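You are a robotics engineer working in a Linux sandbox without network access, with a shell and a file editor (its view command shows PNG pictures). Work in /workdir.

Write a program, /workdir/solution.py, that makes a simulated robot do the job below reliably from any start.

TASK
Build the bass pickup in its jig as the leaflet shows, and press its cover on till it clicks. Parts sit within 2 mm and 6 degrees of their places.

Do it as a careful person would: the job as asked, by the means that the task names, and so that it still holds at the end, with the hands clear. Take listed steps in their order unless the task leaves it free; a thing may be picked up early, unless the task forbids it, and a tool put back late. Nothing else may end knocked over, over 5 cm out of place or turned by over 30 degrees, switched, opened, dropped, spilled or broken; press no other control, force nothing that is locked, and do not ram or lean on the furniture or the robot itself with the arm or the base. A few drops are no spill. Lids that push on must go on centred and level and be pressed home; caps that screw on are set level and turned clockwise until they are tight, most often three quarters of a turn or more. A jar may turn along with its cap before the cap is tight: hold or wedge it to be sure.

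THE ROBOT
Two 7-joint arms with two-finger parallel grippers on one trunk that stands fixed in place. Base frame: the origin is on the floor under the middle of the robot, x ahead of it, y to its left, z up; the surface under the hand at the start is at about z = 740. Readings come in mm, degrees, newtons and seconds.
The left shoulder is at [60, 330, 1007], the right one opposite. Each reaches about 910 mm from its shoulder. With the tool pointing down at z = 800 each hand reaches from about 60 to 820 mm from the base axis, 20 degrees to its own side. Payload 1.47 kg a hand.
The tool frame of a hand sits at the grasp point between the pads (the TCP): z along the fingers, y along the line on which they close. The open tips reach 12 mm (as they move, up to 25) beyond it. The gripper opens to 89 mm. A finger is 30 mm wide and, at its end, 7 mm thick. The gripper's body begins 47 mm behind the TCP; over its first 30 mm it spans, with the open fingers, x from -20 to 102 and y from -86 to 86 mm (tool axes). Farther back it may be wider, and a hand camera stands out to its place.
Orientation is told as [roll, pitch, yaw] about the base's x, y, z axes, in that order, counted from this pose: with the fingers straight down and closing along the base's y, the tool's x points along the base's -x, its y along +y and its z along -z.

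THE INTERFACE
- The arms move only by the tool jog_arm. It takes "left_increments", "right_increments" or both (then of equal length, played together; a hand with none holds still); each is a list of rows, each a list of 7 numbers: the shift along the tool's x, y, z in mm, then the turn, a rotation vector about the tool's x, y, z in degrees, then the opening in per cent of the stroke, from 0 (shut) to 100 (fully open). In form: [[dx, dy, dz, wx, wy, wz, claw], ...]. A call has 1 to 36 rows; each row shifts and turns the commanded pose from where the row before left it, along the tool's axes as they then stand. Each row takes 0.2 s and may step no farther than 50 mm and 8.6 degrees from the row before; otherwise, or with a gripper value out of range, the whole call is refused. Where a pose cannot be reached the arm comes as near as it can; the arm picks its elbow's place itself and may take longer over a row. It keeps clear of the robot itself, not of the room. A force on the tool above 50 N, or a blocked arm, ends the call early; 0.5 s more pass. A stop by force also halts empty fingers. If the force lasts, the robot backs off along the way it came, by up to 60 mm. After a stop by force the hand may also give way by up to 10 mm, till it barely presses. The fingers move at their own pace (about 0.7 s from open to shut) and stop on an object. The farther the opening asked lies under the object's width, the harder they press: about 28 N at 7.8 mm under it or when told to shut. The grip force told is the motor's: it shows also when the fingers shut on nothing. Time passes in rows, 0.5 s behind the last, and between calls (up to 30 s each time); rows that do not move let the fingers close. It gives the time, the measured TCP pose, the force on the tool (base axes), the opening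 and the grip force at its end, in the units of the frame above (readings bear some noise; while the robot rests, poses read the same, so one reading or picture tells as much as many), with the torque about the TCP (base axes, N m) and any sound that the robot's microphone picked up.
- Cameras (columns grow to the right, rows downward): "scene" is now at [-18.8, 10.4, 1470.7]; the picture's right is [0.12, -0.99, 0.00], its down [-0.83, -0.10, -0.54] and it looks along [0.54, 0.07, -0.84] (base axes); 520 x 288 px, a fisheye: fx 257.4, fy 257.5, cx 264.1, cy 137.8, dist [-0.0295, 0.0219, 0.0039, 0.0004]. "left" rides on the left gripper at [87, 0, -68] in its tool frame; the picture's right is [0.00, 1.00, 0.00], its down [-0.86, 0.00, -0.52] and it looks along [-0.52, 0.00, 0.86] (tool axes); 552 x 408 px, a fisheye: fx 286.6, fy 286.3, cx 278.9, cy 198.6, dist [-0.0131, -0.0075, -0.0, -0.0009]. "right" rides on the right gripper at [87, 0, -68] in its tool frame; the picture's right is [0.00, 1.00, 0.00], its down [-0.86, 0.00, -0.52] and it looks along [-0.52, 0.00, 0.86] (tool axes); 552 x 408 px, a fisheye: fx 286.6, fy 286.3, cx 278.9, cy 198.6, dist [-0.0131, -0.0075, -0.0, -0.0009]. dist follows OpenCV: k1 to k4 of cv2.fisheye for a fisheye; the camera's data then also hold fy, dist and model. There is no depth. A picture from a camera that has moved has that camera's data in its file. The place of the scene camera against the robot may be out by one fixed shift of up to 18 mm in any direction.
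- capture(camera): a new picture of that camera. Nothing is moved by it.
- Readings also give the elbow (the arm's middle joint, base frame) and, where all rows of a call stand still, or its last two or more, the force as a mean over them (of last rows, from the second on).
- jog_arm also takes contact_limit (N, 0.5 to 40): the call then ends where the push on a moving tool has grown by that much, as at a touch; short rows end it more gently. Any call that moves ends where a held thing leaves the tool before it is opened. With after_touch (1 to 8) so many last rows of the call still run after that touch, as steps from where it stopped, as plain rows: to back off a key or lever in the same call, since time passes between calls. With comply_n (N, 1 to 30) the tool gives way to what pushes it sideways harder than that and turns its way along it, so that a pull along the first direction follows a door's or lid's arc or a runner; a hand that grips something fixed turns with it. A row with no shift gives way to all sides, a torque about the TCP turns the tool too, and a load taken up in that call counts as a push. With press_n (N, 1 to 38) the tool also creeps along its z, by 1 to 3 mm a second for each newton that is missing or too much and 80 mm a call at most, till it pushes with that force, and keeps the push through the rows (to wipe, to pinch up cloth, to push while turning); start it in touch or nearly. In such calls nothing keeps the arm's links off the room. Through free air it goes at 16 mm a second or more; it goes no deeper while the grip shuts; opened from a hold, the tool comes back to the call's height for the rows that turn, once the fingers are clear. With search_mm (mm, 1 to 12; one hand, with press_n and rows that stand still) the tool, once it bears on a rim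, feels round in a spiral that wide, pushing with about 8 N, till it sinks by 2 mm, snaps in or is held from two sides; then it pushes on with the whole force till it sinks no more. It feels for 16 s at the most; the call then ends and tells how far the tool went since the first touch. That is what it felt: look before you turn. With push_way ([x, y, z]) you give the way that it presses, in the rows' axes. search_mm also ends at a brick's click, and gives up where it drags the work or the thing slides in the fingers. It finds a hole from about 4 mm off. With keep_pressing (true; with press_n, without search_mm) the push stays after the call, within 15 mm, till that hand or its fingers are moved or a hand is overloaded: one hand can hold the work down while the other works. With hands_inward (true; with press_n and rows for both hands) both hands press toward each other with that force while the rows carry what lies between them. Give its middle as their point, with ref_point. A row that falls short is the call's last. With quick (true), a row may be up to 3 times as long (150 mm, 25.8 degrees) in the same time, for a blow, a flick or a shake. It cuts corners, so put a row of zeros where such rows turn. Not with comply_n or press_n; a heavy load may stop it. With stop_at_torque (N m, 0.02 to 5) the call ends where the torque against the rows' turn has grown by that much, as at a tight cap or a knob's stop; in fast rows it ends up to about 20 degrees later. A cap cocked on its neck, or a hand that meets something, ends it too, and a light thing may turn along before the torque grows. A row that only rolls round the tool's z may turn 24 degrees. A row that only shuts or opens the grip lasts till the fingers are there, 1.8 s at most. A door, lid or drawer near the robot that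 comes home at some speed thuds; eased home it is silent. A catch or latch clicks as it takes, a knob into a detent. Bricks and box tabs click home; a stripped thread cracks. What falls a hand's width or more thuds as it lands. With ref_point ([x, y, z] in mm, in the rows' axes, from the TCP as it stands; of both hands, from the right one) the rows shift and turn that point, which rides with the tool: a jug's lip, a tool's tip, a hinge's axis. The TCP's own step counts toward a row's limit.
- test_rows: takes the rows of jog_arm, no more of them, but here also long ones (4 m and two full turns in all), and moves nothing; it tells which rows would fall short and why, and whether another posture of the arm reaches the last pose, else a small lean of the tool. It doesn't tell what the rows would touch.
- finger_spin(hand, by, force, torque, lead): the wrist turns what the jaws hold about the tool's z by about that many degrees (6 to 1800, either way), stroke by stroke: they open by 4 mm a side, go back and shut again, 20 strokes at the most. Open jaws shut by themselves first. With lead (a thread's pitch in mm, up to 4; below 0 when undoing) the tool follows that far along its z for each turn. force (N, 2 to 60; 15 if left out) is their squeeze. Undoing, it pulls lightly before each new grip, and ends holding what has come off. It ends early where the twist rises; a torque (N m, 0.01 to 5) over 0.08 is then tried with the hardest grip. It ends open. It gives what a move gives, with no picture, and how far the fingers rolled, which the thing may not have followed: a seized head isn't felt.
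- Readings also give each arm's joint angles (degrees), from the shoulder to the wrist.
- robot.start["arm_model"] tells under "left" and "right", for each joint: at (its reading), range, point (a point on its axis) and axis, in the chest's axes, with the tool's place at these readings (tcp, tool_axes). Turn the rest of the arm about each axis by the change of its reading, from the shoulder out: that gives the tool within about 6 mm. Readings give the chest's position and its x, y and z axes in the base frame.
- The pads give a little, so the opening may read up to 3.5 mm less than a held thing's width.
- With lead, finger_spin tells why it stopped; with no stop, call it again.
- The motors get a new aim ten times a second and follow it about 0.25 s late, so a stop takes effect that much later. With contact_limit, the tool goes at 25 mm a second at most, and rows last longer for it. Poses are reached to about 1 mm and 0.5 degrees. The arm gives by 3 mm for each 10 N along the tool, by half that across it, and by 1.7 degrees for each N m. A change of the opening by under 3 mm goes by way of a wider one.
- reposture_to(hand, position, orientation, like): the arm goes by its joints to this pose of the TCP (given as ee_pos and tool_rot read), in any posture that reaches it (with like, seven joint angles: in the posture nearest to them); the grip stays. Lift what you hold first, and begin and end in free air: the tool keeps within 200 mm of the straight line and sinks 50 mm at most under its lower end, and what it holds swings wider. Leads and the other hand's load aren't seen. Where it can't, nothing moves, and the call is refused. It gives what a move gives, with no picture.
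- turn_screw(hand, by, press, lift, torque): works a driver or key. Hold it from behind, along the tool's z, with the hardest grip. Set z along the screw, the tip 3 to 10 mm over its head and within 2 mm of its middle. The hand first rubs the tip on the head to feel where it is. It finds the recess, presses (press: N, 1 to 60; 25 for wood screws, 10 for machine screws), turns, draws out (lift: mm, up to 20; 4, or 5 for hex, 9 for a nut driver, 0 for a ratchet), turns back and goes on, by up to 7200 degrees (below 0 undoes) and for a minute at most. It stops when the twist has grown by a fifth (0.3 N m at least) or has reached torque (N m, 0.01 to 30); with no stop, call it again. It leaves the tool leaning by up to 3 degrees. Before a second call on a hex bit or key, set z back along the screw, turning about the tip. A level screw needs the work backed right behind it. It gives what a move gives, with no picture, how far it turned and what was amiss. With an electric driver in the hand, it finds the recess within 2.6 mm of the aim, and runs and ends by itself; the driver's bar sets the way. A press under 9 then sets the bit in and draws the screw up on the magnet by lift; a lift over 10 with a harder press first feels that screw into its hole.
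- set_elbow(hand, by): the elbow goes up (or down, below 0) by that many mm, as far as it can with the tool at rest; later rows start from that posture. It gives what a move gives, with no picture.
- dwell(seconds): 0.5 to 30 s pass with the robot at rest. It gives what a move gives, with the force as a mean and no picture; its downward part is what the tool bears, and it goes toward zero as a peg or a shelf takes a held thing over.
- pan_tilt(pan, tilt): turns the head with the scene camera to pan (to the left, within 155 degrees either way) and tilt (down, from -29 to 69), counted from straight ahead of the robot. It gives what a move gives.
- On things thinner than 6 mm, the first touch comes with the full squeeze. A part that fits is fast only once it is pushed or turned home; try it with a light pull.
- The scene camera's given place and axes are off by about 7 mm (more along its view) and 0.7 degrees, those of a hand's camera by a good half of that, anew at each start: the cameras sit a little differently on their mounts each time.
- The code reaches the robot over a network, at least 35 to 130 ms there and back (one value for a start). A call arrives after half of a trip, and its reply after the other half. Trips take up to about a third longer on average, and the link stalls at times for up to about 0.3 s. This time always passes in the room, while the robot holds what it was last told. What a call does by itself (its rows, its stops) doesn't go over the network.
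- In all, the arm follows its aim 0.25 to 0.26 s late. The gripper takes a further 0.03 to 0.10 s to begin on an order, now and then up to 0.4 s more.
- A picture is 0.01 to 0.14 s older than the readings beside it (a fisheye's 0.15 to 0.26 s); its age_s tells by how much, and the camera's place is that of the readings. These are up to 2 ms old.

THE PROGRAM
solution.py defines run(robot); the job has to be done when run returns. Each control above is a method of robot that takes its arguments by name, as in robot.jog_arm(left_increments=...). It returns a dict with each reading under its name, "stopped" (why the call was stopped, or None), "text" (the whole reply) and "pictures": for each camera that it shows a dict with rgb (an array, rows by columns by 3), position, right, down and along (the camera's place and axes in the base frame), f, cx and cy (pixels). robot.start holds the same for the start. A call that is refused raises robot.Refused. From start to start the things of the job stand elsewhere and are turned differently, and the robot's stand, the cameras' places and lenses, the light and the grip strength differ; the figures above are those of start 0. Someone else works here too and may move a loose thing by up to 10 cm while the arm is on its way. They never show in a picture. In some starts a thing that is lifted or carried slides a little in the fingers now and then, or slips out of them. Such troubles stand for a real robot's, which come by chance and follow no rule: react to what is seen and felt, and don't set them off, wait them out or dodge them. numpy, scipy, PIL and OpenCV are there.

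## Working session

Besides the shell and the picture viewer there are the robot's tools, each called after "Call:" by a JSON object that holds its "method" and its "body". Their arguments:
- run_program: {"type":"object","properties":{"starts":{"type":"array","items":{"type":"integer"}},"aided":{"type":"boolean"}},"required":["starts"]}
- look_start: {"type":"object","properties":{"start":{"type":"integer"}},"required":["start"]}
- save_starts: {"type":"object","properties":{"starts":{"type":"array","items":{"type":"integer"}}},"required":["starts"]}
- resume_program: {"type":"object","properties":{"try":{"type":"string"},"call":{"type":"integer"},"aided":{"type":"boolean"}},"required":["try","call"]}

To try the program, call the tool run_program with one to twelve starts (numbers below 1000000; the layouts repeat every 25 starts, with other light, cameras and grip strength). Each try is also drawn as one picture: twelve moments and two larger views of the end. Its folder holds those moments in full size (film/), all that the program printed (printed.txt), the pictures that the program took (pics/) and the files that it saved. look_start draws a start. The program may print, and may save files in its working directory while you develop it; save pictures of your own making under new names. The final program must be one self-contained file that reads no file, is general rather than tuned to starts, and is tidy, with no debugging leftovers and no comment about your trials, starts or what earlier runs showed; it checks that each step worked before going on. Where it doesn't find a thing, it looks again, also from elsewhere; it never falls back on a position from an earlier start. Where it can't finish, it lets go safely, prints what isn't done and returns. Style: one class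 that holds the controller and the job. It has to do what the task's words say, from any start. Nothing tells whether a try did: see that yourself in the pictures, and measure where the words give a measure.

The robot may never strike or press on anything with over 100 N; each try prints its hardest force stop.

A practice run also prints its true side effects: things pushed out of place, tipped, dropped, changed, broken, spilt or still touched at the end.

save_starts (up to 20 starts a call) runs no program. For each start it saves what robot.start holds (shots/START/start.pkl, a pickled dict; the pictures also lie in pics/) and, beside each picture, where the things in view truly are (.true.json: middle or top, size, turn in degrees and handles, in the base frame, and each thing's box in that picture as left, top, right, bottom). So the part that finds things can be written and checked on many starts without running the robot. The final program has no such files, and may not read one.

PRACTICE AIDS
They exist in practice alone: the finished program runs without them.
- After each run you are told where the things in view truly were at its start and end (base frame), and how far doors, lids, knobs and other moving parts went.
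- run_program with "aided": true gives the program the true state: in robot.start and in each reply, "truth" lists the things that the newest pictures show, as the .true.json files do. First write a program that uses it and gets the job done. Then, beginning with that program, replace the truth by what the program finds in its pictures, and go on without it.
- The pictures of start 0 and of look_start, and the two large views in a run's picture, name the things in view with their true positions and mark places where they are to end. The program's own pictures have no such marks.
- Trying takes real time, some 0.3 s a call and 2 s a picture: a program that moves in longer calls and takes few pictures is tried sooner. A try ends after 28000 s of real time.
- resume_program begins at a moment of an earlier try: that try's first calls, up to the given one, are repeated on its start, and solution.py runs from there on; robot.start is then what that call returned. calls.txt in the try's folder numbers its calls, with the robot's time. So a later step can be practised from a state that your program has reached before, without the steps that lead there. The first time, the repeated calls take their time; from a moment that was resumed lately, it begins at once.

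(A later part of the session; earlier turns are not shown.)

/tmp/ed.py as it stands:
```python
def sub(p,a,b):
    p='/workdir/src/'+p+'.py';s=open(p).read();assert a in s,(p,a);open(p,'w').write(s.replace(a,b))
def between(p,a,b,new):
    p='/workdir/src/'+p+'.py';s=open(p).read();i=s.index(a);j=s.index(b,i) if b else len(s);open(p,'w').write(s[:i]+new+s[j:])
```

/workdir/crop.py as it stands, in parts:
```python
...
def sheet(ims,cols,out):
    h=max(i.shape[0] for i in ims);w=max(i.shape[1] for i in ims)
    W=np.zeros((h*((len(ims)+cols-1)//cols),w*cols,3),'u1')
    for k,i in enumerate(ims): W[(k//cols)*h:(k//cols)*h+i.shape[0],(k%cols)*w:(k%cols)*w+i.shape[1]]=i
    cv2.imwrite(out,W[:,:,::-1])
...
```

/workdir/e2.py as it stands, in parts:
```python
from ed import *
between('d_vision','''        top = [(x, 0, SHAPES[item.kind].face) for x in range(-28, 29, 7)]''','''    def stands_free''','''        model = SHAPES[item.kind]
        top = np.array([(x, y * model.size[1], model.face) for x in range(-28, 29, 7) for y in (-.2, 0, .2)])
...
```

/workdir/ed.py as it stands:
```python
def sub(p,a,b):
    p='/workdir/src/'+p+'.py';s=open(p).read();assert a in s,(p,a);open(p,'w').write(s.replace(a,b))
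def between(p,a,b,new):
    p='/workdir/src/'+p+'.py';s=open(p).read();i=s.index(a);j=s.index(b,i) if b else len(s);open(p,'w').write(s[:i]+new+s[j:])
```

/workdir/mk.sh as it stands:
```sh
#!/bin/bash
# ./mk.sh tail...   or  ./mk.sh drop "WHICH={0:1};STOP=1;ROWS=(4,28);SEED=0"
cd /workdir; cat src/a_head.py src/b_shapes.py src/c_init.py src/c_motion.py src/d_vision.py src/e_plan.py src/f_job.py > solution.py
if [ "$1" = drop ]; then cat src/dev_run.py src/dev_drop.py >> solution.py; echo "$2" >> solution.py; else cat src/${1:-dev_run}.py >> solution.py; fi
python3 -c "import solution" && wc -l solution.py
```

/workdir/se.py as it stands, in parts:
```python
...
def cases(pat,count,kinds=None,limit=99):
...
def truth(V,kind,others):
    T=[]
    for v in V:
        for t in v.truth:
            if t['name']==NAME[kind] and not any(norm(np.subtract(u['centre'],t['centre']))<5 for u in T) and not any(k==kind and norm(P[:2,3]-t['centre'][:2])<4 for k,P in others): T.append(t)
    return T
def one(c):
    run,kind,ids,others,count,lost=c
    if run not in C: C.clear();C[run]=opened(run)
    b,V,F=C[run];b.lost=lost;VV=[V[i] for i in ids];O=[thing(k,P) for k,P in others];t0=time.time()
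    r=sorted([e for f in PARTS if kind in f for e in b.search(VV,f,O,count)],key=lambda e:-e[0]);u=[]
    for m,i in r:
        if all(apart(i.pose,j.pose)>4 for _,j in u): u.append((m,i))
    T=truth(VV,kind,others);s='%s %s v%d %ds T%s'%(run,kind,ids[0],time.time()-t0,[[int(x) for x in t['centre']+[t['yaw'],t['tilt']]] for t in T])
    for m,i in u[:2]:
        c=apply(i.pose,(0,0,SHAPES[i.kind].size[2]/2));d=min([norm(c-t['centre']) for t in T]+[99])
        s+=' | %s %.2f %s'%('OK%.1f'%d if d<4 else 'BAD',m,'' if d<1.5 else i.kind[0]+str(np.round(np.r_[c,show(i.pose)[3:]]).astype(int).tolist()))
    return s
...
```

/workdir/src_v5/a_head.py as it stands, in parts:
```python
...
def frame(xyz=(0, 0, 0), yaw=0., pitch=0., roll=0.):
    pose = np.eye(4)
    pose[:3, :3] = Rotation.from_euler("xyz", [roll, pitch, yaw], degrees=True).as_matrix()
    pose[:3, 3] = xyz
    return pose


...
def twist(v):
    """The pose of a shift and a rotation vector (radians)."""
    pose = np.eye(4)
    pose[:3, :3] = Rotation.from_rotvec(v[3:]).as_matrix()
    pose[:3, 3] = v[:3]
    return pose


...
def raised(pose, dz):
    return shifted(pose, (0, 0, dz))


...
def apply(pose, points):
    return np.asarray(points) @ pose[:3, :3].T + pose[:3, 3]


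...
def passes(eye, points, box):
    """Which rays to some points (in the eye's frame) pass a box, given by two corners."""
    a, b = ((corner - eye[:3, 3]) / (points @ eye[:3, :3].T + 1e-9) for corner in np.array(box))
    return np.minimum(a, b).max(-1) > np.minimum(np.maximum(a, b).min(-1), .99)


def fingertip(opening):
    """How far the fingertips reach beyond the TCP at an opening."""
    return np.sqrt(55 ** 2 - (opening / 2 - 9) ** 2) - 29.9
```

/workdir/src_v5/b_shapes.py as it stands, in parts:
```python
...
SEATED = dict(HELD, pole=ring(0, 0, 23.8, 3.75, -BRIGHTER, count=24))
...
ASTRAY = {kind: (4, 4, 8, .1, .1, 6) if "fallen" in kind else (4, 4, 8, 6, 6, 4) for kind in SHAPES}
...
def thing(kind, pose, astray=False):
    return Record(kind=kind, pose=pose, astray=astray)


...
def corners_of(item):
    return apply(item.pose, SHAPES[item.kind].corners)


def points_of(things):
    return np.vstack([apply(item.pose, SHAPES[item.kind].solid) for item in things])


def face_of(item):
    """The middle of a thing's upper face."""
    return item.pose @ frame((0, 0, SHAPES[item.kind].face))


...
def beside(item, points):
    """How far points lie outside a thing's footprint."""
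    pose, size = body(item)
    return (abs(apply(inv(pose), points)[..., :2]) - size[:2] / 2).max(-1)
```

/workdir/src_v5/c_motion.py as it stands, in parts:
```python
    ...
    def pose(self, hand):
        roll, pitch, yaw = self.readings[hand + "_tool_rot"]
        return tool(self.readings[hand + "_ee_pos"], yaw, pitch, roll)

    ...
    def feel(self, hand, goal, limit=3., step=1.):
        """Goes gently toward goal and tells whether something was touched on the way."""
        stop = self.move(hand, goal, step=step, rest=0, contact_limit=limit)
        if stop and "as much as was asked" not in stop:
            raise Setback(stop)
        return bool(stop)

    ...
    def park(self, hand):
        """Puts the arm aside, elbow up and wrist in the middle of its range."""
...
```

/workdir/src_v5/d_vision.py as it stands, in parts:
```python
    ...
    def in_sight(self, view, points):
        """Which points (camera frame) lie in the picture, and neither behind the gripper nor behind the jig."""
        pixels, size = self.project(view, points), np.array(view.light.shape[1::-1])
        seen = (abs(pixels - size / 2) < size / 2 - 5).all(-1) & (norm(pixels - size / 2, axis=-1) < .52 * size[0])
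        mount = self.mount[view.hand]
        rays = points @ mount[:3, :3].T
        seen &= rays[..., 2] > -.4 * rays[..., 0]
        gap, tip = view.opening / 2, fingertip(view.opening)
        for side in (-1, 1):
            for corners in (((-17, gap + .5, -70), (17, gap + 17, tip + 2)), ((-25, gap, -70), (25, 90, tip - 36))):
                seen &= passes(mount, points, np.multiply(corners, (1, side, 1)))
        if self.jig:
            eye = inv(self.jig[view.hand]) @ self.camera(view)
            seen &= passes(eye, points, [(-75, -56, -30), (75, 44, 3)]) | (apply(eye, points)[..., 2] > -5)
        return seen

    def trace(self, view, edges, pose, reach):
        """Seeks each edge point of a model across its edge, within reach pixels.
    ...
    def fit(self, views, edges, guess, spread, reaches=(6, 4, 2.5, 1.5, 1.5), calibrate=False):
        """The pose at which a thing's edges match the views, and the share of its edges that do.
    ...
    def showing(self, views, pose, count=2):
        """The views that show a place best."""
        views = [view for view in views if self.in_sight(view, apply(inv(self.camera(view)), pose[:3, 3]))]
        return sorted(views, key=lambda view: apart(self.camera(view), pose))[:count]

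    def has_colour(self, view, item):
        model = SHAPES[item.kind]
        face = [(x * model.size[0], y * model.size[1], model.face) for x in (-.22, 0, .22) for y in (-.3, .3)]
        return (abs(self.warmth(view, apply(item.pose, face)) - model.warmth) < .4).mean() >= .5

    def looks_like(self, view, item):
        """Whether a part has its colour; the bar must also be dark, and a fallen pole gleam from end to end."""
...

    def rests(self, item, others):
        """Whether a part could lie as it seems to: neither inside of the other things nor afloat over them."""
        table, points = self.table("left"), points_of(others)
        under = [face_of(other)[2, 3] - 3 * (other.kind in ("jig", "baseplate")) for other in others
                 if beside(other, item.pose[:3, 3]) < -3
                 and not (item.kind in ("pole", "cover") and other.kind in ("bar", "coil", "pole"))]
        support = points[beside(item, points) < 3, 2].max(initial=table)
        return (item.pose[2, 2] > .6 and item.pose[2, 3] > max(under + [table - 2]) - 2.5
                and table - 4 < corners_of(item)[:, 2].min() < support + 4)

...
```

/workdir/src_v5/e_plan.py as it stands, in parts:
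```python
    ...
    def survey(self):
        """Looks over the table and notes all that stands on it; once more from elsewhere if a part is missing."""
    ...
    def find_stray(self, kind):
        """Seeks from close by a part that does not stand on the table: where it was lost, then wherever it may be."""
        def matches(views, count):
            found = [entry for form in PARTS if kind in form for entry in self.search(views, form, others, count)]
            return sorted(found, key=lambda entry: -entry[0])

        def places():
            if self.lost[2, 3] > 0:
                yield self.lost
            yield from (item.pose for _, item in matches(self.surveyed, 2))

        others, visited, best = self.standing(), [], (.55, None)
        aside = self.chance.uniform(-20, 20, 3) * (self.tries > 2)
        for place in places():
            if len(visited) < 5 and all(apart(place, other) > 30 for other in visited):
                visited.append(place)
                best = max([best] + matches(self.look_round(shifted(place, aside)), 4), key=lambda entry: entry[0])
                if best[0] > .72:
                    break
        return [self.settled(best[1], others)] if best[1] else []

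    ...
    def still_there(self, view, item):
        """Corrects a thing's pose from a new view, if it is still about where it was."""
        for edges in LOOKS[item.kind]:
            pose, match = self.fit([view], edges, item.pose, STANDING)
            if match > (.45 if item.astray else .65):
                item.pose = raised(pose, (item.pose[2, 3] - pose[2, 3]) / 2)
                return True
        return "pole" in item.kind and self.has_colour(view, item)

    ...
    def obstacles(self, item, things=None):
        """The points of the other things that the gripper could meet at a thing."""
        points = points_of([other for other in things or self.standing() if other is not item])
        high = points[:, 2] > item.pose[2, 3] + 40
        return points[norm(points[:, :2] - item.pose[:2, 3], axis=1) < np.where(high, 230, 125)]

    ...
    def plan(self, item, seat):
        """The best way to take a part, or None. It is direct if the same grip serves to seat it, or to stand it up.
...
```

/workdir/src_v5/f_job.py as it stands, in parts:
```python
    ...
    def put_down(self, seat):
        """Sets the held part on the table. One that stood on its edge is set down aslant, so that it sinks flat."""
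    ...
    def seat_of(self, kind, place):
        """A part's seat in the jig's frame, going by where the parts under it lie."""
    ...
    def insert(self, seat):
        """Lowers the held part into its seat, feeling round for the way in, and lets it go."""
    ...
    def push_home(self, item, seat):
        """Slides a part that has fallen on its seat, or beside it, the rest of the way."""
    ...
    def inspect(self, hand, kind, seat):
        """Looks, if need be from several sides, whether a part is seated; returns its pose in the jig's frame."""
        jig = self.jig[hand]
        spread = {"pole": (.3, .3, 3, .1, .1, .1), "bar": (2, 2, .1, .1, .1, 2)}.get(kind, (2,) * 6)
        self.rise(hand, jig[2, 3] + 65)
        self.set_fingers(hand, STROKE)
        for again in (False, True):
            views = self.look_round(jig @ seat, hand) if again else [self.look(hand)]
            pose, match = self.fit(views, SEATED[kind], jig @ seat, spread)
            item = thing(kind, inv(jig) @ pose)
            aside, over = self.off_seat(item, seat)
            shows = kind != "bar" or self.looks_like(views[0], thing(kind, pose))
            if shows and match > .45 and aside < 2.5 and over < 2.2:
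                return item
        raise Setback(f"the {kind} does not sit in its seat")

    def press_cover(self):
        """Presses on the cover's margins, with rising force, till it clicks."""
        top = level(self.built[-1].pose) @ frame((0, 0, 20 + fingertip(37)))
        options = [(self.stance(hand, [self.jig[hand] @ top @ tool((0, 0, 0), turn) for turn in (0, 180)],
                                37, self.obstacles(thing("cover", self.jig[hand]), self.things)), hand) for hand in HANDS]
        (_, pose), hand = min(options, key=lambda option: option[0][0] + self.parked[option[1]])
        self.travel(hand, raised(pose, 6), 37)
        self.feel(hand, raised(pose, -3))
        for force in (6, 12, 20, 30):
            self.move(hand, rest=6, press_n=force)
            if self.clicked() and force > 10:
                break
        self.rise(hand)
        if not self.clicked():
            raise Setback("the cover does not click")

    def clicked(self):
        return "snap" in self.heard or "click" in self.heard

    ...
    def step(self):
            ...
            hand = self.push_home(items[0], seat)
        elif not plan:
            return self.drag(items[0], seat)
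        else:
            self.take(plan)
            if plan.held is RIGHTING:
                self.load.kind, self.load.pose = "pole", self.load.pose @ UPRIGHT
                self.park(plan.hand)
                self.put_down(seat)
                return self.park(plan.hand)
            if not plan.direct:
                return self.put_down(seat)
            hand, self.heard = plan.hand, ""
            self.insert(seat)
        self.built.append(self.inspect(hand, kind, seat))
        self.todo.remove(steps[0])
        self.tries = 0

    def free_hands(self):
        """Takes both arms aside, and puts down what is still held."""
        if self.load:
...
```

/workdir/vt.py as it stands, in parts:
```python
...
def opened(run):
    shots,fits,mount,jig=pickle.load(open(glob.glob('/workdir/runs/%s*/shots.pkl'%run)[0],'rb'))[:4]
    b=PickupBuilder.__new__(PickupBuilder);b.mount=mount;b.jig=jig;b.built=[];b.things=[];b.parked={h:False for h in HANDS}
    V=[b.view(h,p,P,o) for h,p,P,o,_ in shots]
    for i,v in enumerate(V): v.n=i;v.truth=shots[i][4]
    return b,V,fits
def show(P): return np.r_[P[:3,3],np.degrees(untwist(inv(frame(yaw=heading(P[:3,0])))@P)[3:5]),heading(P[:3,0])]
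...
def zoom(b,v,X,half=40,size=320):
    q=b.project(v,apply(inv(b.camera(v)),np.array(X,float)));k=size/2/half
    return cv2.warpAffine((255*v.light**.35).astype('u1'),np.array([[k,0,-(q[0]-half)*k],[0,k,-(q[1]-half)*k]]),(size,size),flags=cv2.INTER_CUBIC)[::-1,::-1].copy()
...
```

```bash
cd /workdir; cat > st.py <<'E'
import glob,re,sys,numpy as np,collections
np.set_printoptions(precision=1,suppress=True,linewidth=200)
def nums(s): return [float(x) for x in re.findall(r'-?\d+\.\d*|-?\d+',s)]
R=collections.defaultdict(list)
for d in sorted(glob.glob('runs/0*')):
    if not int(sys.argv[1])<=int(d[5:8])<=int(sys.argv[2]): continue
    try: L=open(d+'/log.txt').read().split('\n')
    except: continue
    for i,l in enumerate(L):
        m=re.match(r' *[\d.]+ inspect (\w+) (\w+) (.*)',l)
        if m:
            k=m.group(2);feel=[x for x in L[max(0,i-4):i] if ' feel ' in x];fit=[x for x in L[i+1:i+4] if ' fit ' in x]
            if not feel or not fit or any('slide' in x for x in L[i-4:i]): continue
            dd=nums(fit[0].split(' d ')[1].split(']')[0]);miss=nums(feel[-1].split('miss')[1])[2]
            half={'baseplate':(46,24),'bar':(34,5.5),'coil':(43,11),'pole':(0,0),'cover':(48,26)}[k]
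            over=dd[2]+abs(np.radians(dd[4]))*half[0]+abs(np.radians(dd[3]))*half[1]
            ax=abs(dd[0])+abs(np.radians(dd[5]))*half[1];ay=abs(dd[1])+abs(np.radians(dd[5]))*half[0]
            R[k].append((miss,over,ax,ay,nums(fit[0].split(' q ')[1])[0],d[5:],'True' in feel[-1]))
for k,r in R.items():
    a=np.array([x[:5] for x in r]);print(k,len(r),'touched',np.mean([x[6] for x in r]).round(2))
    for j,n in enumerate(('miss','over','ax','ay','q')):
        print('  ',n,np.percentile(a[:,j],(0,5,50,90,97,100)),[r[i][5] for i in np.argsort(-a[:,j]*(1 if j<4 else -1))[:2]])
E
python3 st.py 24 36; tail -32 runs/036_start81/log.txt | cut -c1-190 | grep -v '  find \|fit T'
```

```text
baseplate 48 touched 0.56
   miss [1.1 1.2 1.6 1.9 2.  2.3] ['035_start56', '029_start27']
   over [0.2 0.2 0.5 0.7 0.8 0.9] ['024_start56', '024_start53']
   ax [0.  0.1 0.4 0.6 0.8 0.9] ['036_start76', '024_start51']
   ay [0.1 0.1 0.4 0.6 0.7 0.8] ['028_start35', '036_start82']
   q [0.9 0.9 1.  1.  1.  1. ] ['024_start52', '035_start52']
bar 36 touched 0.86
   miss [1.2 1.5 2.3 3.3 3.6 3.7] ['035_start56', '027_start33']
   over [-0.  0.  0.  0.  0.  0.] ['024_start52', '024_start54']
   ax [0.  0.1 0.3 0.6 0.9 1.5] ['036_start76', '027_start33']
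   ay [0.1 0.1 0.5 1.  1.1 1.2] ['027_start33', '024_start61']
   q [0.5 0.6 0.8 0.9 0.9 0.9] ['024_start53', '035_start58']
coil 72 touched 0.82
   miss [1.2 1.3 4.7 8.7 8.8 8.9] ['035_start55', '035_start56']
   over [0.3 0.4 0.7 2.2 2.7 2.8] ['036_start76', '036_start76']
   ax [0.  0.  0.3 0.8 0.9 1.1] ['036_start76', '029_start29']
   ay [0.  0.1 0.4 0.9 1.  1.3] ['029_start29', '035_start51']
   q [0.8 0.8 0.9 0.9 0.9 1. ] ['024_start52', '036_start79']
pole 175 touched 0.01
   miss [-1.1 -0.8 -0.   0.5  0.7  1.5] ['035_start52', '024_start50']
   over [-1.4 -0.9 -0.1  0.5  0.9  1.2] ['035_start58', '036_start78']
   ax [0.  0.  0.2 0.4 0.5 0.7] ['028_start35', '035_start50']
   ay [0.  0.  0.1 0.2 0.3 0.5] ['028_start35', '036_start77']
   q [0.6 0.7 1.  1.  1.  1. ] ['028_start36', '024_start50']
cover 15 touched 0.27
   miss [0.4 0.5 1.2 1.6 1.7 1.7] ['036_start79', '036_start81']
   over [-0.4 -0.4  0.9  1.   1.1  1.1] ['035_start55', '035_start52']
   ax [0.1 0.1 0.4 0.6 0.8 0.9] ['024_start59', '036_start77']
   ay [0.1 0.2 0.4 0.8 0.9 0.9] ['035_start52', '024_start54']
   q [0.9 0.9 1.  1.  1.  1. ] ['036_start82', '024_start59']
1638.5     feel True at [500.9 -69.4 770.4] miss [ 0.76 -1.34  5.89] F [0.60, -0.50, 0.70]
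1640.7   ~~ NEW pickup cover [501.00, -33.00, 750.00] -90.00 0 jog_arm [500.9 -69.4 770.5]
1647.7 survey
1679.7 take <item=<kind=cover pose=[501.03 -32.98 740.3    0.     0.    90.04] astray=False> hand=right held=[  9.     0.    29.24 180.     0.   180.  ] pose=[501.04 -41.98 769.54 180.     0
1694.2     feel False at [500.7 -41.  769.7] miss [-0.2   0.39 -0.02] F [0.20, 0.70, -0.30]
1695.5     shut 53.00 28.10
1696.9 insert [ 0.41  0.45  5.    0.    0.   -0.11]
1703.5     fit H:cover [197] [625.9    9.79 795.7    0.2   -0.21 -89.87] q 0.86 d [-0.08 -0.16  0.22  0.1  -0.21  0.12] [[626.00, 9.00], 795.00, -90.00, 0]
1703.5  -> load [   8.74   -0.16   29.12 -179.8     0.   -179.83]
1712.2     feel True at [626.2   1.6 793.8] miss [0.49 0.66 1.63] F [-0.10, 0.40, 1.40]
1715.9 inspect right cover [ 0.41  0.45  5.    0.    0.   -0.11]
1720.7     fit H:cover [198] [625.88  10.09 764.87   0.09  -0.19 -90.23] q 1.00 d [-0.28  0.44  0.78  0.09 -0.12 -0.11] [[626.00, 10.00], 764.00, -90.00, 0]
1720.7  -> inspect <kind=cover pose=[ 0.13  0.89  5.78  0.09 -0.12 -0.22] astray=False>
1720.7 press_cover
1724.9   !! jog_arm stopped in row 9 (right hand): the force on the tool changed by as much as was asked; the commanded pose now lies on the row's line, as far along as the tool got snap [] 
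1724.9     feel True at [626.2  10.  807.1] miss [ 0.31 -0.14  0.96] F [-0.70, 0.30, 0.30]
1729.0   ~~ NEW wound coil [636.00, 10.00, 775.00] 90.00 3 jog_arm [629.4  10.6 806.5]
1729.0   ~~ NEW pickup cover [624.00, 10.00, 774.00] -90.00 3 jog_arm [629.4  10.6 806.5]
1730.7   !! jog_arm stopped in row 4 (right hand): the held thing left the tool; the commanded pose is now the measured one None [] [right, [628.50, 10.40, 807.10], 42.10]
1730.7   ~~ NEW wound coil [612.00, 9.00, 774.00] 90.00 4 jog_arm [628.5  10.4 807.1]
1730.7   ~~ NEW pole piece [635.00, 20.00, 775.00] 0.00 4 jog_arm [628.5  10.4 807.1]
1730.7   ~~ NEW pole piece [612.00, -19.00, 774.00] -138.00 4 jog_arm [628.5  10.4 807.1]
1730.7   ~~ NEW pole piece [635.00, 38.00, 775.00] -150.00 4 jog_arm [628.5  10.4 807.1]
1730.7   ~~ NEW pole piece [635.00, -18.00, 775.00] -138.00 4 jog_arm [628.5  10.4 807.1]
1730.7   ~~ NEW pole piece [635.00, 0.00, 775.00] 12.00 4 jog_arm [628.5  10.4 807.1]
1730.7   ~~ NEW pole piece [612.00, 38.00, 774.00] -7.00 4 jog_arm [628.5  10.4 807.1]
```

```bash
cd /workdir; cat > t8.py <<'E'
from se import *
ims=[]
for run in sys.argv[1].split(','):
    c=[c for c in cases(run,4,[sys.argv[2]],19)]
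    b,V,F=opened(run)
    for run,kind,ids,others,count,lost in c[int(sys.argv[3]):][:1]:
        VV=[V[i] for i in ids];T=truth(VV,kind,others)
        print(run,ids,len(c),[(t['centre'],t['yaw'],t['tilt']) for t in T])
        ims+=[zoom(b,v,T[0]['centre'],55,300) for v in VV]
sheet(ims,4,'v/a.png')
E
OMP_NUM_THREADS=1 python3 t8.py 036_start75 pole 2; grep 'search\|find_stray' runs/036_start75/log.txt | tail -12 | cut -c1-150
```

```text
036_start75 [122, 123, 124, 125] 4 [([645.0, 55.0, 767.0], -8.0, 90)]
 692.6   search fallen pole [90, 91, 92] t 49 0.66 [499.53   1.99 740.36   0.1   -3.76  44.21]
 692.6   search pole [74, 75, 76] t 16
 692.6   search fallen pole [74, 75, 76] t 128 0.74 [497.92   0.92 738.35   0.54   9.12  47.5 ]
 692.6  -> find_stray [<kind=fallen pole pose=[499.53   1.99 740.12   0.     0.    44.21] astray=True>]
 943.0 find_stray pole
 981.2   search pole [122, 123, 124] t 4
 981.2   search fallen pole [122, 123, 124] t 26 0.48 [645.55  52.49 762.74  -0.27   6.82  84.84]
 981.2   search pole [106, 107, 108] t 19
 981.2   search fallen pole [106, 107, 108] t 111 0.59 [645.09  54.6  761.48   0.87   2.32  83.32]
1045.8   search pole [126, 127, 128] t 14
1045.8   search fallen pole [126, 127, 128] t 70 0.51 [644.98  55.14 760.84   0.17   2.64  84.92]
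1045.8  -> find_stray []
```

View /workdir/v/a.png

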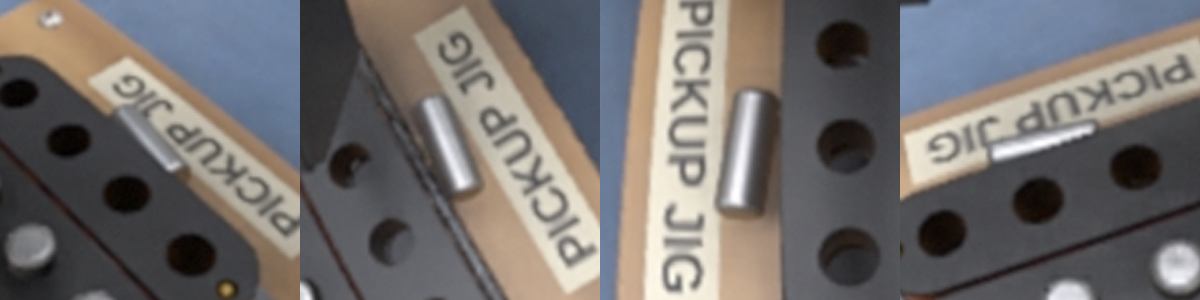

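```bash
cd /workdir; tail -14 runs/036_start81/calls.txt | cut -c1-330; for d in runs/024* runs/035* runs/036*; do echo -n "$d "; sed -n '/ press_cover/,$p' $d/log.txt | sed 's/jog_arm stopped in row [0-9]* ([a-z]* hand): //; s/the force on the tool changed.*as the tool got//' | cut -c8-75 | tr -s ' ' | tr '\n' '|' | cut -c1-170; echo; done | grep press; ls runs/036_start81/film
```

```text
1064 1718.1 s jog_arm
1065 1719.7 s jog_arm
1066 1720.7 s dwell
1067 1720.9 s capture
1068 1722.2 s jog_arm
1069 1724.9 s jog_arm
1070 1726.7 s jog_arm
1071 1729.0 s jog_arm
1072 1730.7 s jog_arm
1073 1732.3 s jog_arm
1074 1733.2 s jog_arm
1075 1734.6 s jog_arm
1076 1735.4 s jog_arm
1077 1738.4 s reposture_to
runs/024_start50 press_cover| feel False at [674.9 60.6 807. ] miss [0.41 0.21 1.95] F [-0.70|
runs/024_start51 press_cover| feel True at [675.3 -38.7 807. ] miss [0.33 0.35 1.66] F [-0.30,|
runs/024_start52 press_cover| !! snap [] [right, [575.30, 60.40, 807.10], 37.70]| feel True at [575.3 60.4 807.1] miss [-0.12 -0.39 1.41] F [0.4|
runs/024_start53 press_cover| feel False at [626.5 10.6 807.8] miss [0.74 0.39 1.63] F [-0.20| !! jog_arm None snap [] [right, [626.20, 10.60, 806.60], 37.60]|
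runs/024_start54 press_cover| !! jog_arm None snap [] [right, [675.90, 10.80, 807.60], 36.90]| feel False at [675.9 10.8 807.6] miss [0.2 0.68 1.45] F [-0.20|
runs/024_start59 press_cover| feel True at [675.5 109.5 806.8] miss [ 0.44 -0.37 1.91] F [-0.|
runs/024_start60 press_cover| !! snap [] [left, [676.10, 60.60, 807.30], 36.70]| feel True at [676.1 60.6 807.3] miss [0.28 0.22 0.92] F [-0.70,|
runs/024_start61 press_cover| feel False at [625. -39.5 806.9] miss [0.18 0.16 1.69] F [-0.20|
runs/035_start52 press_cover| feel False at [574.6 60.4 807.7] miss [-0.77 -0.92 1.27] F [1.| !! jog_arm None snap [] [right, [575.10, 60.80, 806.80], 37.50]|
runs/035_start55 press_cover| !! jog_arm None snap [] [right, [625.50, 61.10, 807.00], 37.20]| feel False at [625.5 61.1 807. ] miss [0.12 0.55 1.85] F [-1.00|
runs/035_start58 press_cover| feel True at [675.1 9.4 807.1] miss [0.71 0.05 2.55] F [-0.20,|
runs/036_start77 press_cover| feel True at [574.2 60. 807.2] miss [-0.14 -0.06 2.08] F [-0.| !! the held thing left the tool; the commanded pose is now the mea|
runs/036_start78 press_cover| feel True at [626.2 9.2 806.9] miss [ 0.36 -0.72 2. ] F [-0.|
runs/036_start79 press_cover| feel False at [675.4 10.4 807.7] miss [0.84 0.32 1.78] F [-0.40| !! jog_arm None snap [] [right, [675.60, 10.50, 806.70], 37.40]|
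runs/036_start80 press_cover| feel False at [625.3 60.2 807.8] miss [ 0.18 -0.13 1.9 ] F [-0| !! jog_arm None snap [] [right, [625.40, 60.60, 806.80], 37.70]|
runs/036_start81 press_cover| !! snap [] [right, [626.20, 10.00, 807.10], 37.10]| feel True at [626.2 10. 807.1] miss [ 0.31 -0.14 0.96] F [-0.| ~~ NEW wound coil [636.00, 10.00, 775.00] 
runs/036_start82 press_cover| feel True at [574.9 110.2 806.9] miss [ 0.31 -0.06 2.31] F [-0.|
00_0s.png
01_49s.png
02_102s.png
03_155s.png
04_244s.png
05_374s.png
06_600s.png
07_792s.png
08_995s.png
09_1164s.png
10_1450s.png
11_1738s.png
```

```bash
cd /workdir; sed -n '/ inspect .* cover/,$p' runs/036_start77/log.txt | cut -c1-200; tail -10 runs/036_start77/calls.txt; grep -h 'snap' runs/02[4-9]*/log.txt runs/03*/log.txt | cut -c8-200 | sed 's/stopped in row.*as the tool got/TOUCH/' | cut -c1-90 | head -30
```

```text
1969.8 inspect right cover [ 0.63 -0.46  5.    0.    0.    0.08]
1975.1     fit H:cover [219] [574.34  60.02 763.85   0.01  -0.21 -90.26] q 0.88 d [-0.57 -0.05 -0.58 -0.   -0.16 -0.07] [[574.00, 60.00], 763.00, 90.00, 0]
1975.1  -> inspect <kind=cover pose=[ 0.06 -0.51  4.42 -0.   -0.16  0.  ] astray=False>
1975.1 press_cover
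1979.2     feel True at [574.2  60.  807.2] miss [-0.14 -0.06  2.08] F [-0.60, -0.10, 0.10]
1984.3   !! jog_arm stopped in row 2 (right hand): the held thing left the tool; the commanded pose is now the measured one None [] [right, [573.80, 61.50, 806.90], 37.10]
1194 1976.5 s jog_arm
1195 1979.2 s jog_arm
1196 1981.0 s jog_arm
1197 1983.3 s jog_arm
1198 1984.3 s jog_arm
1199 1986.2 s jog_arm
1200 1987.2 s jog_arm
1201 1988.7 s jog_arm
1202 1989.6 s jog_arm
1203 1991.8 s reposture_to
  !! jog_arm TOUCH snap [] [left, [67
  !! jog_arm TOUCH snap [] [right, [
  !! jog_arm TOUCH snap [] [right, [5
  !! jog_arm None snap [] [right, [626.20, 10.60, 806.60], 37.60]
  !! jog_arm None snap [] [right, [675.90, 10.80, 807.60], 36.90]
  !! jog_arm None snap [] [left, [675.10, 110.20, 792.20], 53.30]
  !! jog_arm TOUCH snap [] [left, [67
  !! jog_arm TOUCH snap [] [right, [
  !! jog_arm None snap [] [right, [663.70, -97.70, 806.60], 0.00]
  !! jog_arm None snap [] [right, [575.10, 60.80, 806.80], 37.50]
  !! jog_arm None snap [] [right, [625.50, 61.10, 807.00], 37.20]
  !! jog_arm None snap [] [left, [671.40, 2.50, 809.00], 0.00]
  !! jog_arm None snap [] [right, [575.10, 51.30, 792.70], 53.30]
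  !! jog_arm None snap [] [right, [632.30, 17.20, 809.20], 0.00]
  !! jog_arm None snap [] [right, [675.60, 10.50, 806.70], 37.40]
  !! jog_arm None snap [] [right, [625.40, 60.60, 806.80], 37.70]
  !! jog_arm TOUCH snap [] [right, [6
  !! jog_arm None snap [] [right, [574.30, 110.10, 792.40], 53.20]
```

```bash
cd /workdir; python3 - <<'E'
from ed import *
sub('d_vision','''| (apply(eye, points)[..., 2] > -5)
''','''| (apply(eye, points)[..., 2] > -5)
            if len(self.built) > 3:
                seen &= passes(eye, points, [(-39, -22, 3), (39, 22, 20)])
''')
sub('d_vision','neither behind the gripper nor behind the jig."""','neither behind the gripper nor the jig nor the coils."""')
sub('e_plan','[], (.55, None)','[], (.55 if self.tries < 4 else .45, None)')
sub('e_plan','''        return "pole" in item.kind and self.has_colour(view, item)''','''        return self.has_colour(view, item) if "pole" in item.kind else item.astray and self.looks_like(view, item)''')
sub('f_job','aside < 2.5 and over < 2.2:\n                return item','aside < 2.5 and over < (2.2 if kind == "pole" else 1.7):\n                return item')
sub('f_job','if self.clicked() and force > 10:','if self.clicked():')
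sub('f_job','fingertip(37)','fingertip(36)');sub('f_job','37, self.obstacles(thing("cover"','36, self.obstacles(thing("cover"');sub('f_job','raised(pose, 6), 37)','raised(pose, 6), 36)')
sub('f_job','''            self.insert(seat)
        self.built.append(self.inspect(hand, kind, seat))
''','''            self.insert(seat)
            if kind == "bar":         # the fingers do not fit into its channel, so it may have caught on an end
                hand = self.push_home(thing(kind, self.jig["left"] @ seat, astray=True), seat)
        if kind == "bar":             # pushing it shifts the baseplate in its pocket
            self.built[0] = self.inspect(hand, "baseplate", np.eye(4))
        self.built.append(self.inspect(hand, kind, self.seat_of(*steps[0])))
''')
E
sed -i 's/b,V,F=C\[run\];b.lost=lost;/b,V,F=C[run];b.lost=lost;b.built=[0]*sum(k!="jig" and apart(P,b.jig["left"])<45 for k,P in others);/' se.py
OMP_NUM_THREADS=1 timeout 560 python3 se.py '036_start7[589]' 4 pole 4 | cut -c1-150
```

```text
036_start75 pole v68 25s T[[694, 69, 785, 10, 90]] | OK0.9 0.88 
036_start75 pole v90 37s T[[499, 2, 745, 135, 90]] | OK0.4 0.66 
036_start75 pole v122 20s T[[645, 55, 767, -8, 90]] | OK0.8 0.54 
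036_start75 pole v126 31s T[[645, 55, 767, -8, 90]] | OK1.5 0.58 
036_start78 pole v67 27s T[[580, 33, 767, 109, 90]] | OK1.4 0.62 
036_start78 pole v89 34s T[[500, 100, 745, 45, 90]] | OK0.5 0.73 
036_start78 pole v121 37s T[[635, 78, 767, 9, 90]] | OK1.1 0.70 
036_start78 pole v143 35s T[[500, 100, 745, 45, 90]] | OK0.7 0.67 
036_start79 pole v67 28s T[[643, 65, 767, 84, 90]] | OK0.8 0.59 
036_start79 pole v71 27s T[[643, 65, 767, 84, 90]] | OK0.9 0.60 
036_start79 pole v93 36s T[[549, 71, 745, 45, 90]] | OK1.0 0.71 
036_start79 pole v125 34s T[[683, -59, 767, -176, 90]] | OK1.2 0.70 
```

```bash
cd /workdir; awk '$1>560 && $1<660' runs/036_start77/log.txt | cut -c1-170 | grep -v '  find ' | awk '!/ feel /||++n<5' ; awk '$1>1800 && $1<1851' runs/036_start80/log.txt | cut -c1-170| grep -v '  find '|tail -9; awk '$1>1470 && $1<1625' runs/036_start81/log.txt | cut -c1-170| grep -v '  find '| awk '!/ feel /||++n<4'
```

```text
 563.0     feel False at [401.2   0.2 780.5] miss [1.4  0.06 0.17] F [-0.20, 0.20, 0.00]
 564.4     shut 9.20 27.60
 565.6 insert [-8.83 11.29  2.    0.    0.    0.  ]
 572.7     fit H:pole [65] [588.18 109.44 794.17  -0.21   0.23 149.8 ] q 0.65 d [ 0.43  1.82  0.49 -0.11  0.03 -0.  ] [[584.00, 114.00], 794.00, -176.00, 0]
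 572.7     fit H:pole [65] [588.19 110.76 791.76  -0.13   0.27 149.8 ] q 0.71 d [ 1.08  0.68  1.08 -0.02  0.07 -0.  ] [[584.00, 114.00], 794.00, -176.00, 0]
 572.7  -> load [  -1.46    1.82   39.62  179.89   -0.   -179.8 ]
 577.7     feel True at [588.4  69.7 820.3] miss [ 0.05 -0.22  8.94] F [0.00, 0.50, 0.70]
 581.9     feel True at [588.6  69.9 820. ] miss [ 0.25 -0.02  8.64] F [-0.60, -0.70, 1.10]
 586.0     feel True at [588.4  68.3 820.1] miss [ 0.06 -0.62  8.74] F [0.10, 0.80, 0.80]
 654.6 SETBACK in insert the pole does not go into its seat
 655.9     shut 9.20 27.90
1839.8     fit D:pole [216] [ 742.5  -193.01  740.26    0.      0.      0.04] q 0.60 d [ 0.23 -0.45 -0.02  0.    0.    0.04] [[742.00, -193.00], 740.00, 35.00, 0]
1839.8     fit S:pole [216] [ 742.7  -192.17  740.27   -0.      0.      0.  ] q 0.62 d [ 0.43  0.38 -0.01 -0.    0.   -0.  ] [[742.00, -193.00], 740.00, 35.00, 0]
1842.6     fit T:pole [217] [ 742.85 -193.24  740.26    0.01    0.01    0.13] q 0.60 d [ 0.58 -0.69 -0.01  0.01  0.01  0.13] [[742.00, -193.00], 740.00, 35.00, 0]
1842.6     fit D:pole [217] [ 742.47 -193.11  740.32    0.01    0.      0.04] q 0.79 d [ 0.21 -0.55  0.04  0.01  0.    0.04] [[742.00, -193.00], 740.00, 35.00, 0]
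1846.9     feel False at [ 735.5 -195.7  778.7] miss [ 0.13 -0.68 -0.46] F [-0.10, -0.90, -0.20]
1848.2     shut 9.60 28.00
1849.4 insert [ 28.26 -10.9    2.     0.     0.     0.  ]
1849.4 SETBACK in insert the pole cannot be seated as it is held
1850.5     shut 9.60 28.40
1483.0   search cover [180, 181, 182] t 75 0.65 [559.36 -42.03 751.46 -25.22  -0.12 138.82]
1483.0  -> find_stray [<kind=cover pose=[559.36 -42.03 751.46 -25.22  -0.12 138.82] astray=True>]
1483.0 take <item=<kind=cover pose=[559.36 -42.03 751.46 -25.22  -0.12 138.82] astray=True> hand=right held=[ 18.     0.    29.24 180.     0.   180.  ] pose=[ 537.65  -39
1519.7     fit T:cover [184] [559.69 -42.35 751.63 -25.22  -0.06 138.93] q 0.69 d [-0.46 -0.06  0.17 -0.01  0.    0.12]
1523.7     fit T:cover [185] [559.79 -42.6  752.05 -25.23  -0.08 138.91] q 0.69 d [-0.24 -0.1   0.52 -0.01 -0.01 -0.03]
1531.6     feel False at [537.5 -40.4 778.1] miss [-0.57 -0.2  -0.19] F [0.70, 0.80, -0.50]
1533.0     shut 53.50 27.30
1534.4 insert [ 0.41  0.45  5.    0.    0.   -0.11]
1544.4     fit H:cover [186] [624.98   9.85 795.32  -0.23   0.13 -90.15] q 0.69 d [-0.12 -0.18  0.01 -0.12  0.25  0.09]
1544.4  -> load [ 18.34  -0.18  29.38 179.97  -0.   179.95]
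1549.1     feel True at [625.7  -8.2 814.8] miss [ 0.15  0.23 22.27] F [0.70, -1.10, 1.00]
1553.0     feel True at [625.9  -7.8 814.8] miss [ 0.35  0.63 22.27] F [-0.30, 0.40, -0.70]
1623.6 SETBACK in insert the cover does not go into its seat
1624.7     shut 53.50 27.10
```

```bash
cd /workdir; cat > t9.py <<'E'
from se import *
run,kind,ids,others,count,lost=cases('036_start81',4,['cover'],1)[0]
b,V,F=opened(run);b.lost=lost;b.built=[0]*12;VV=[V[i] for i in ids];O=[thing(k,P) for k,P in others]
P=frame((559.36,-42.03,751.46),138.82)@twist(np.radians([0,0,0,-25.2,-.12,0]))
for dx in (0,-19,19):
    g=P@frame((dx,0,0));sh=b.showing(VV,g@frame((0,0,20)),4);f,m=b.fit(sh,SEATED['cover'],g,ASTRAY['cover'],(8,6,4,2.5,1.5,1.5));it=thing('cover',f)
    print(dx,show(f),m,len(sh),b.rests(it,O),[b.looks_like(v,it) for v in sh],corners_of(it)[:,2].min())
E
OMP_NUM_THREADS=1 python3 t9.py; grep 'search cover' runs/036_start81/log.txt | cut -c1-150
```

```text
0 [559.35 -42.29 751.26 -24.99   0.03 138.81] 0.6076833527357393 4 True [np.True_, np.True_, np.True_, np.True_] 740.0400600470422
-19 [573.74 -54.79 751.52 -25.11  -0.01 138.84] 0.9502427184466019 4 False [np.True_, np.True_, np.True_, np.True_] 740.2615440292167
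19 [545.16 -29.93 750.94 -24.94   0.71 138.85] 0.44485294117647056 4 True [np.True_, np.True_, np.True_, np.True_] 739.1551252503369
1418.7   search cover [176, 177, 178] t 94 0.64 [588.09 -67.42 751.32 -24.94   0.29 138.89]
1418.7   search cover [160, 161, 162] t 52 0.69 [588.04 -67.18 752.04 -25.19   0.68 138.78]
1483.0   search cover [180, 181, 182] t 75 0.65 [559.36 -42.03 751.46 -25.22  -0.12 138.82]
```

```bash
cd /workdir; python3 - <<'E'
from ed import *
between('d_vision','    def rests(','        support = points[beside','''    def rests(self, item, others):
        """Whether a part could lie as it seems to: neither inside of the other things nor afloat over them."""
        table, points = self.table("left"), points_of(others)
        under = [face_of(other)[2, 3] - 3 * (other.kind in ("jig", "baseplate")) for other in others
                 if beside(other, item.pose[:3, 3]) < -3 and item.kind != "cover"
                 and not (item.kind == "pole" and other.kind in ("coil", "pole"))]
''')
sub('f_job','''                self.put_down(seat)
                return self.park(plan.hand)
            if not plan.direct:
                return self.put_down(seat)''','''                self.put_down(seat)
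                self.park(plan.hand)
                return self.survey()
            if not plan.direct:
                return self.put_down(seat)''')
E
./mk.sh
```

```text
1420 solution.py
```

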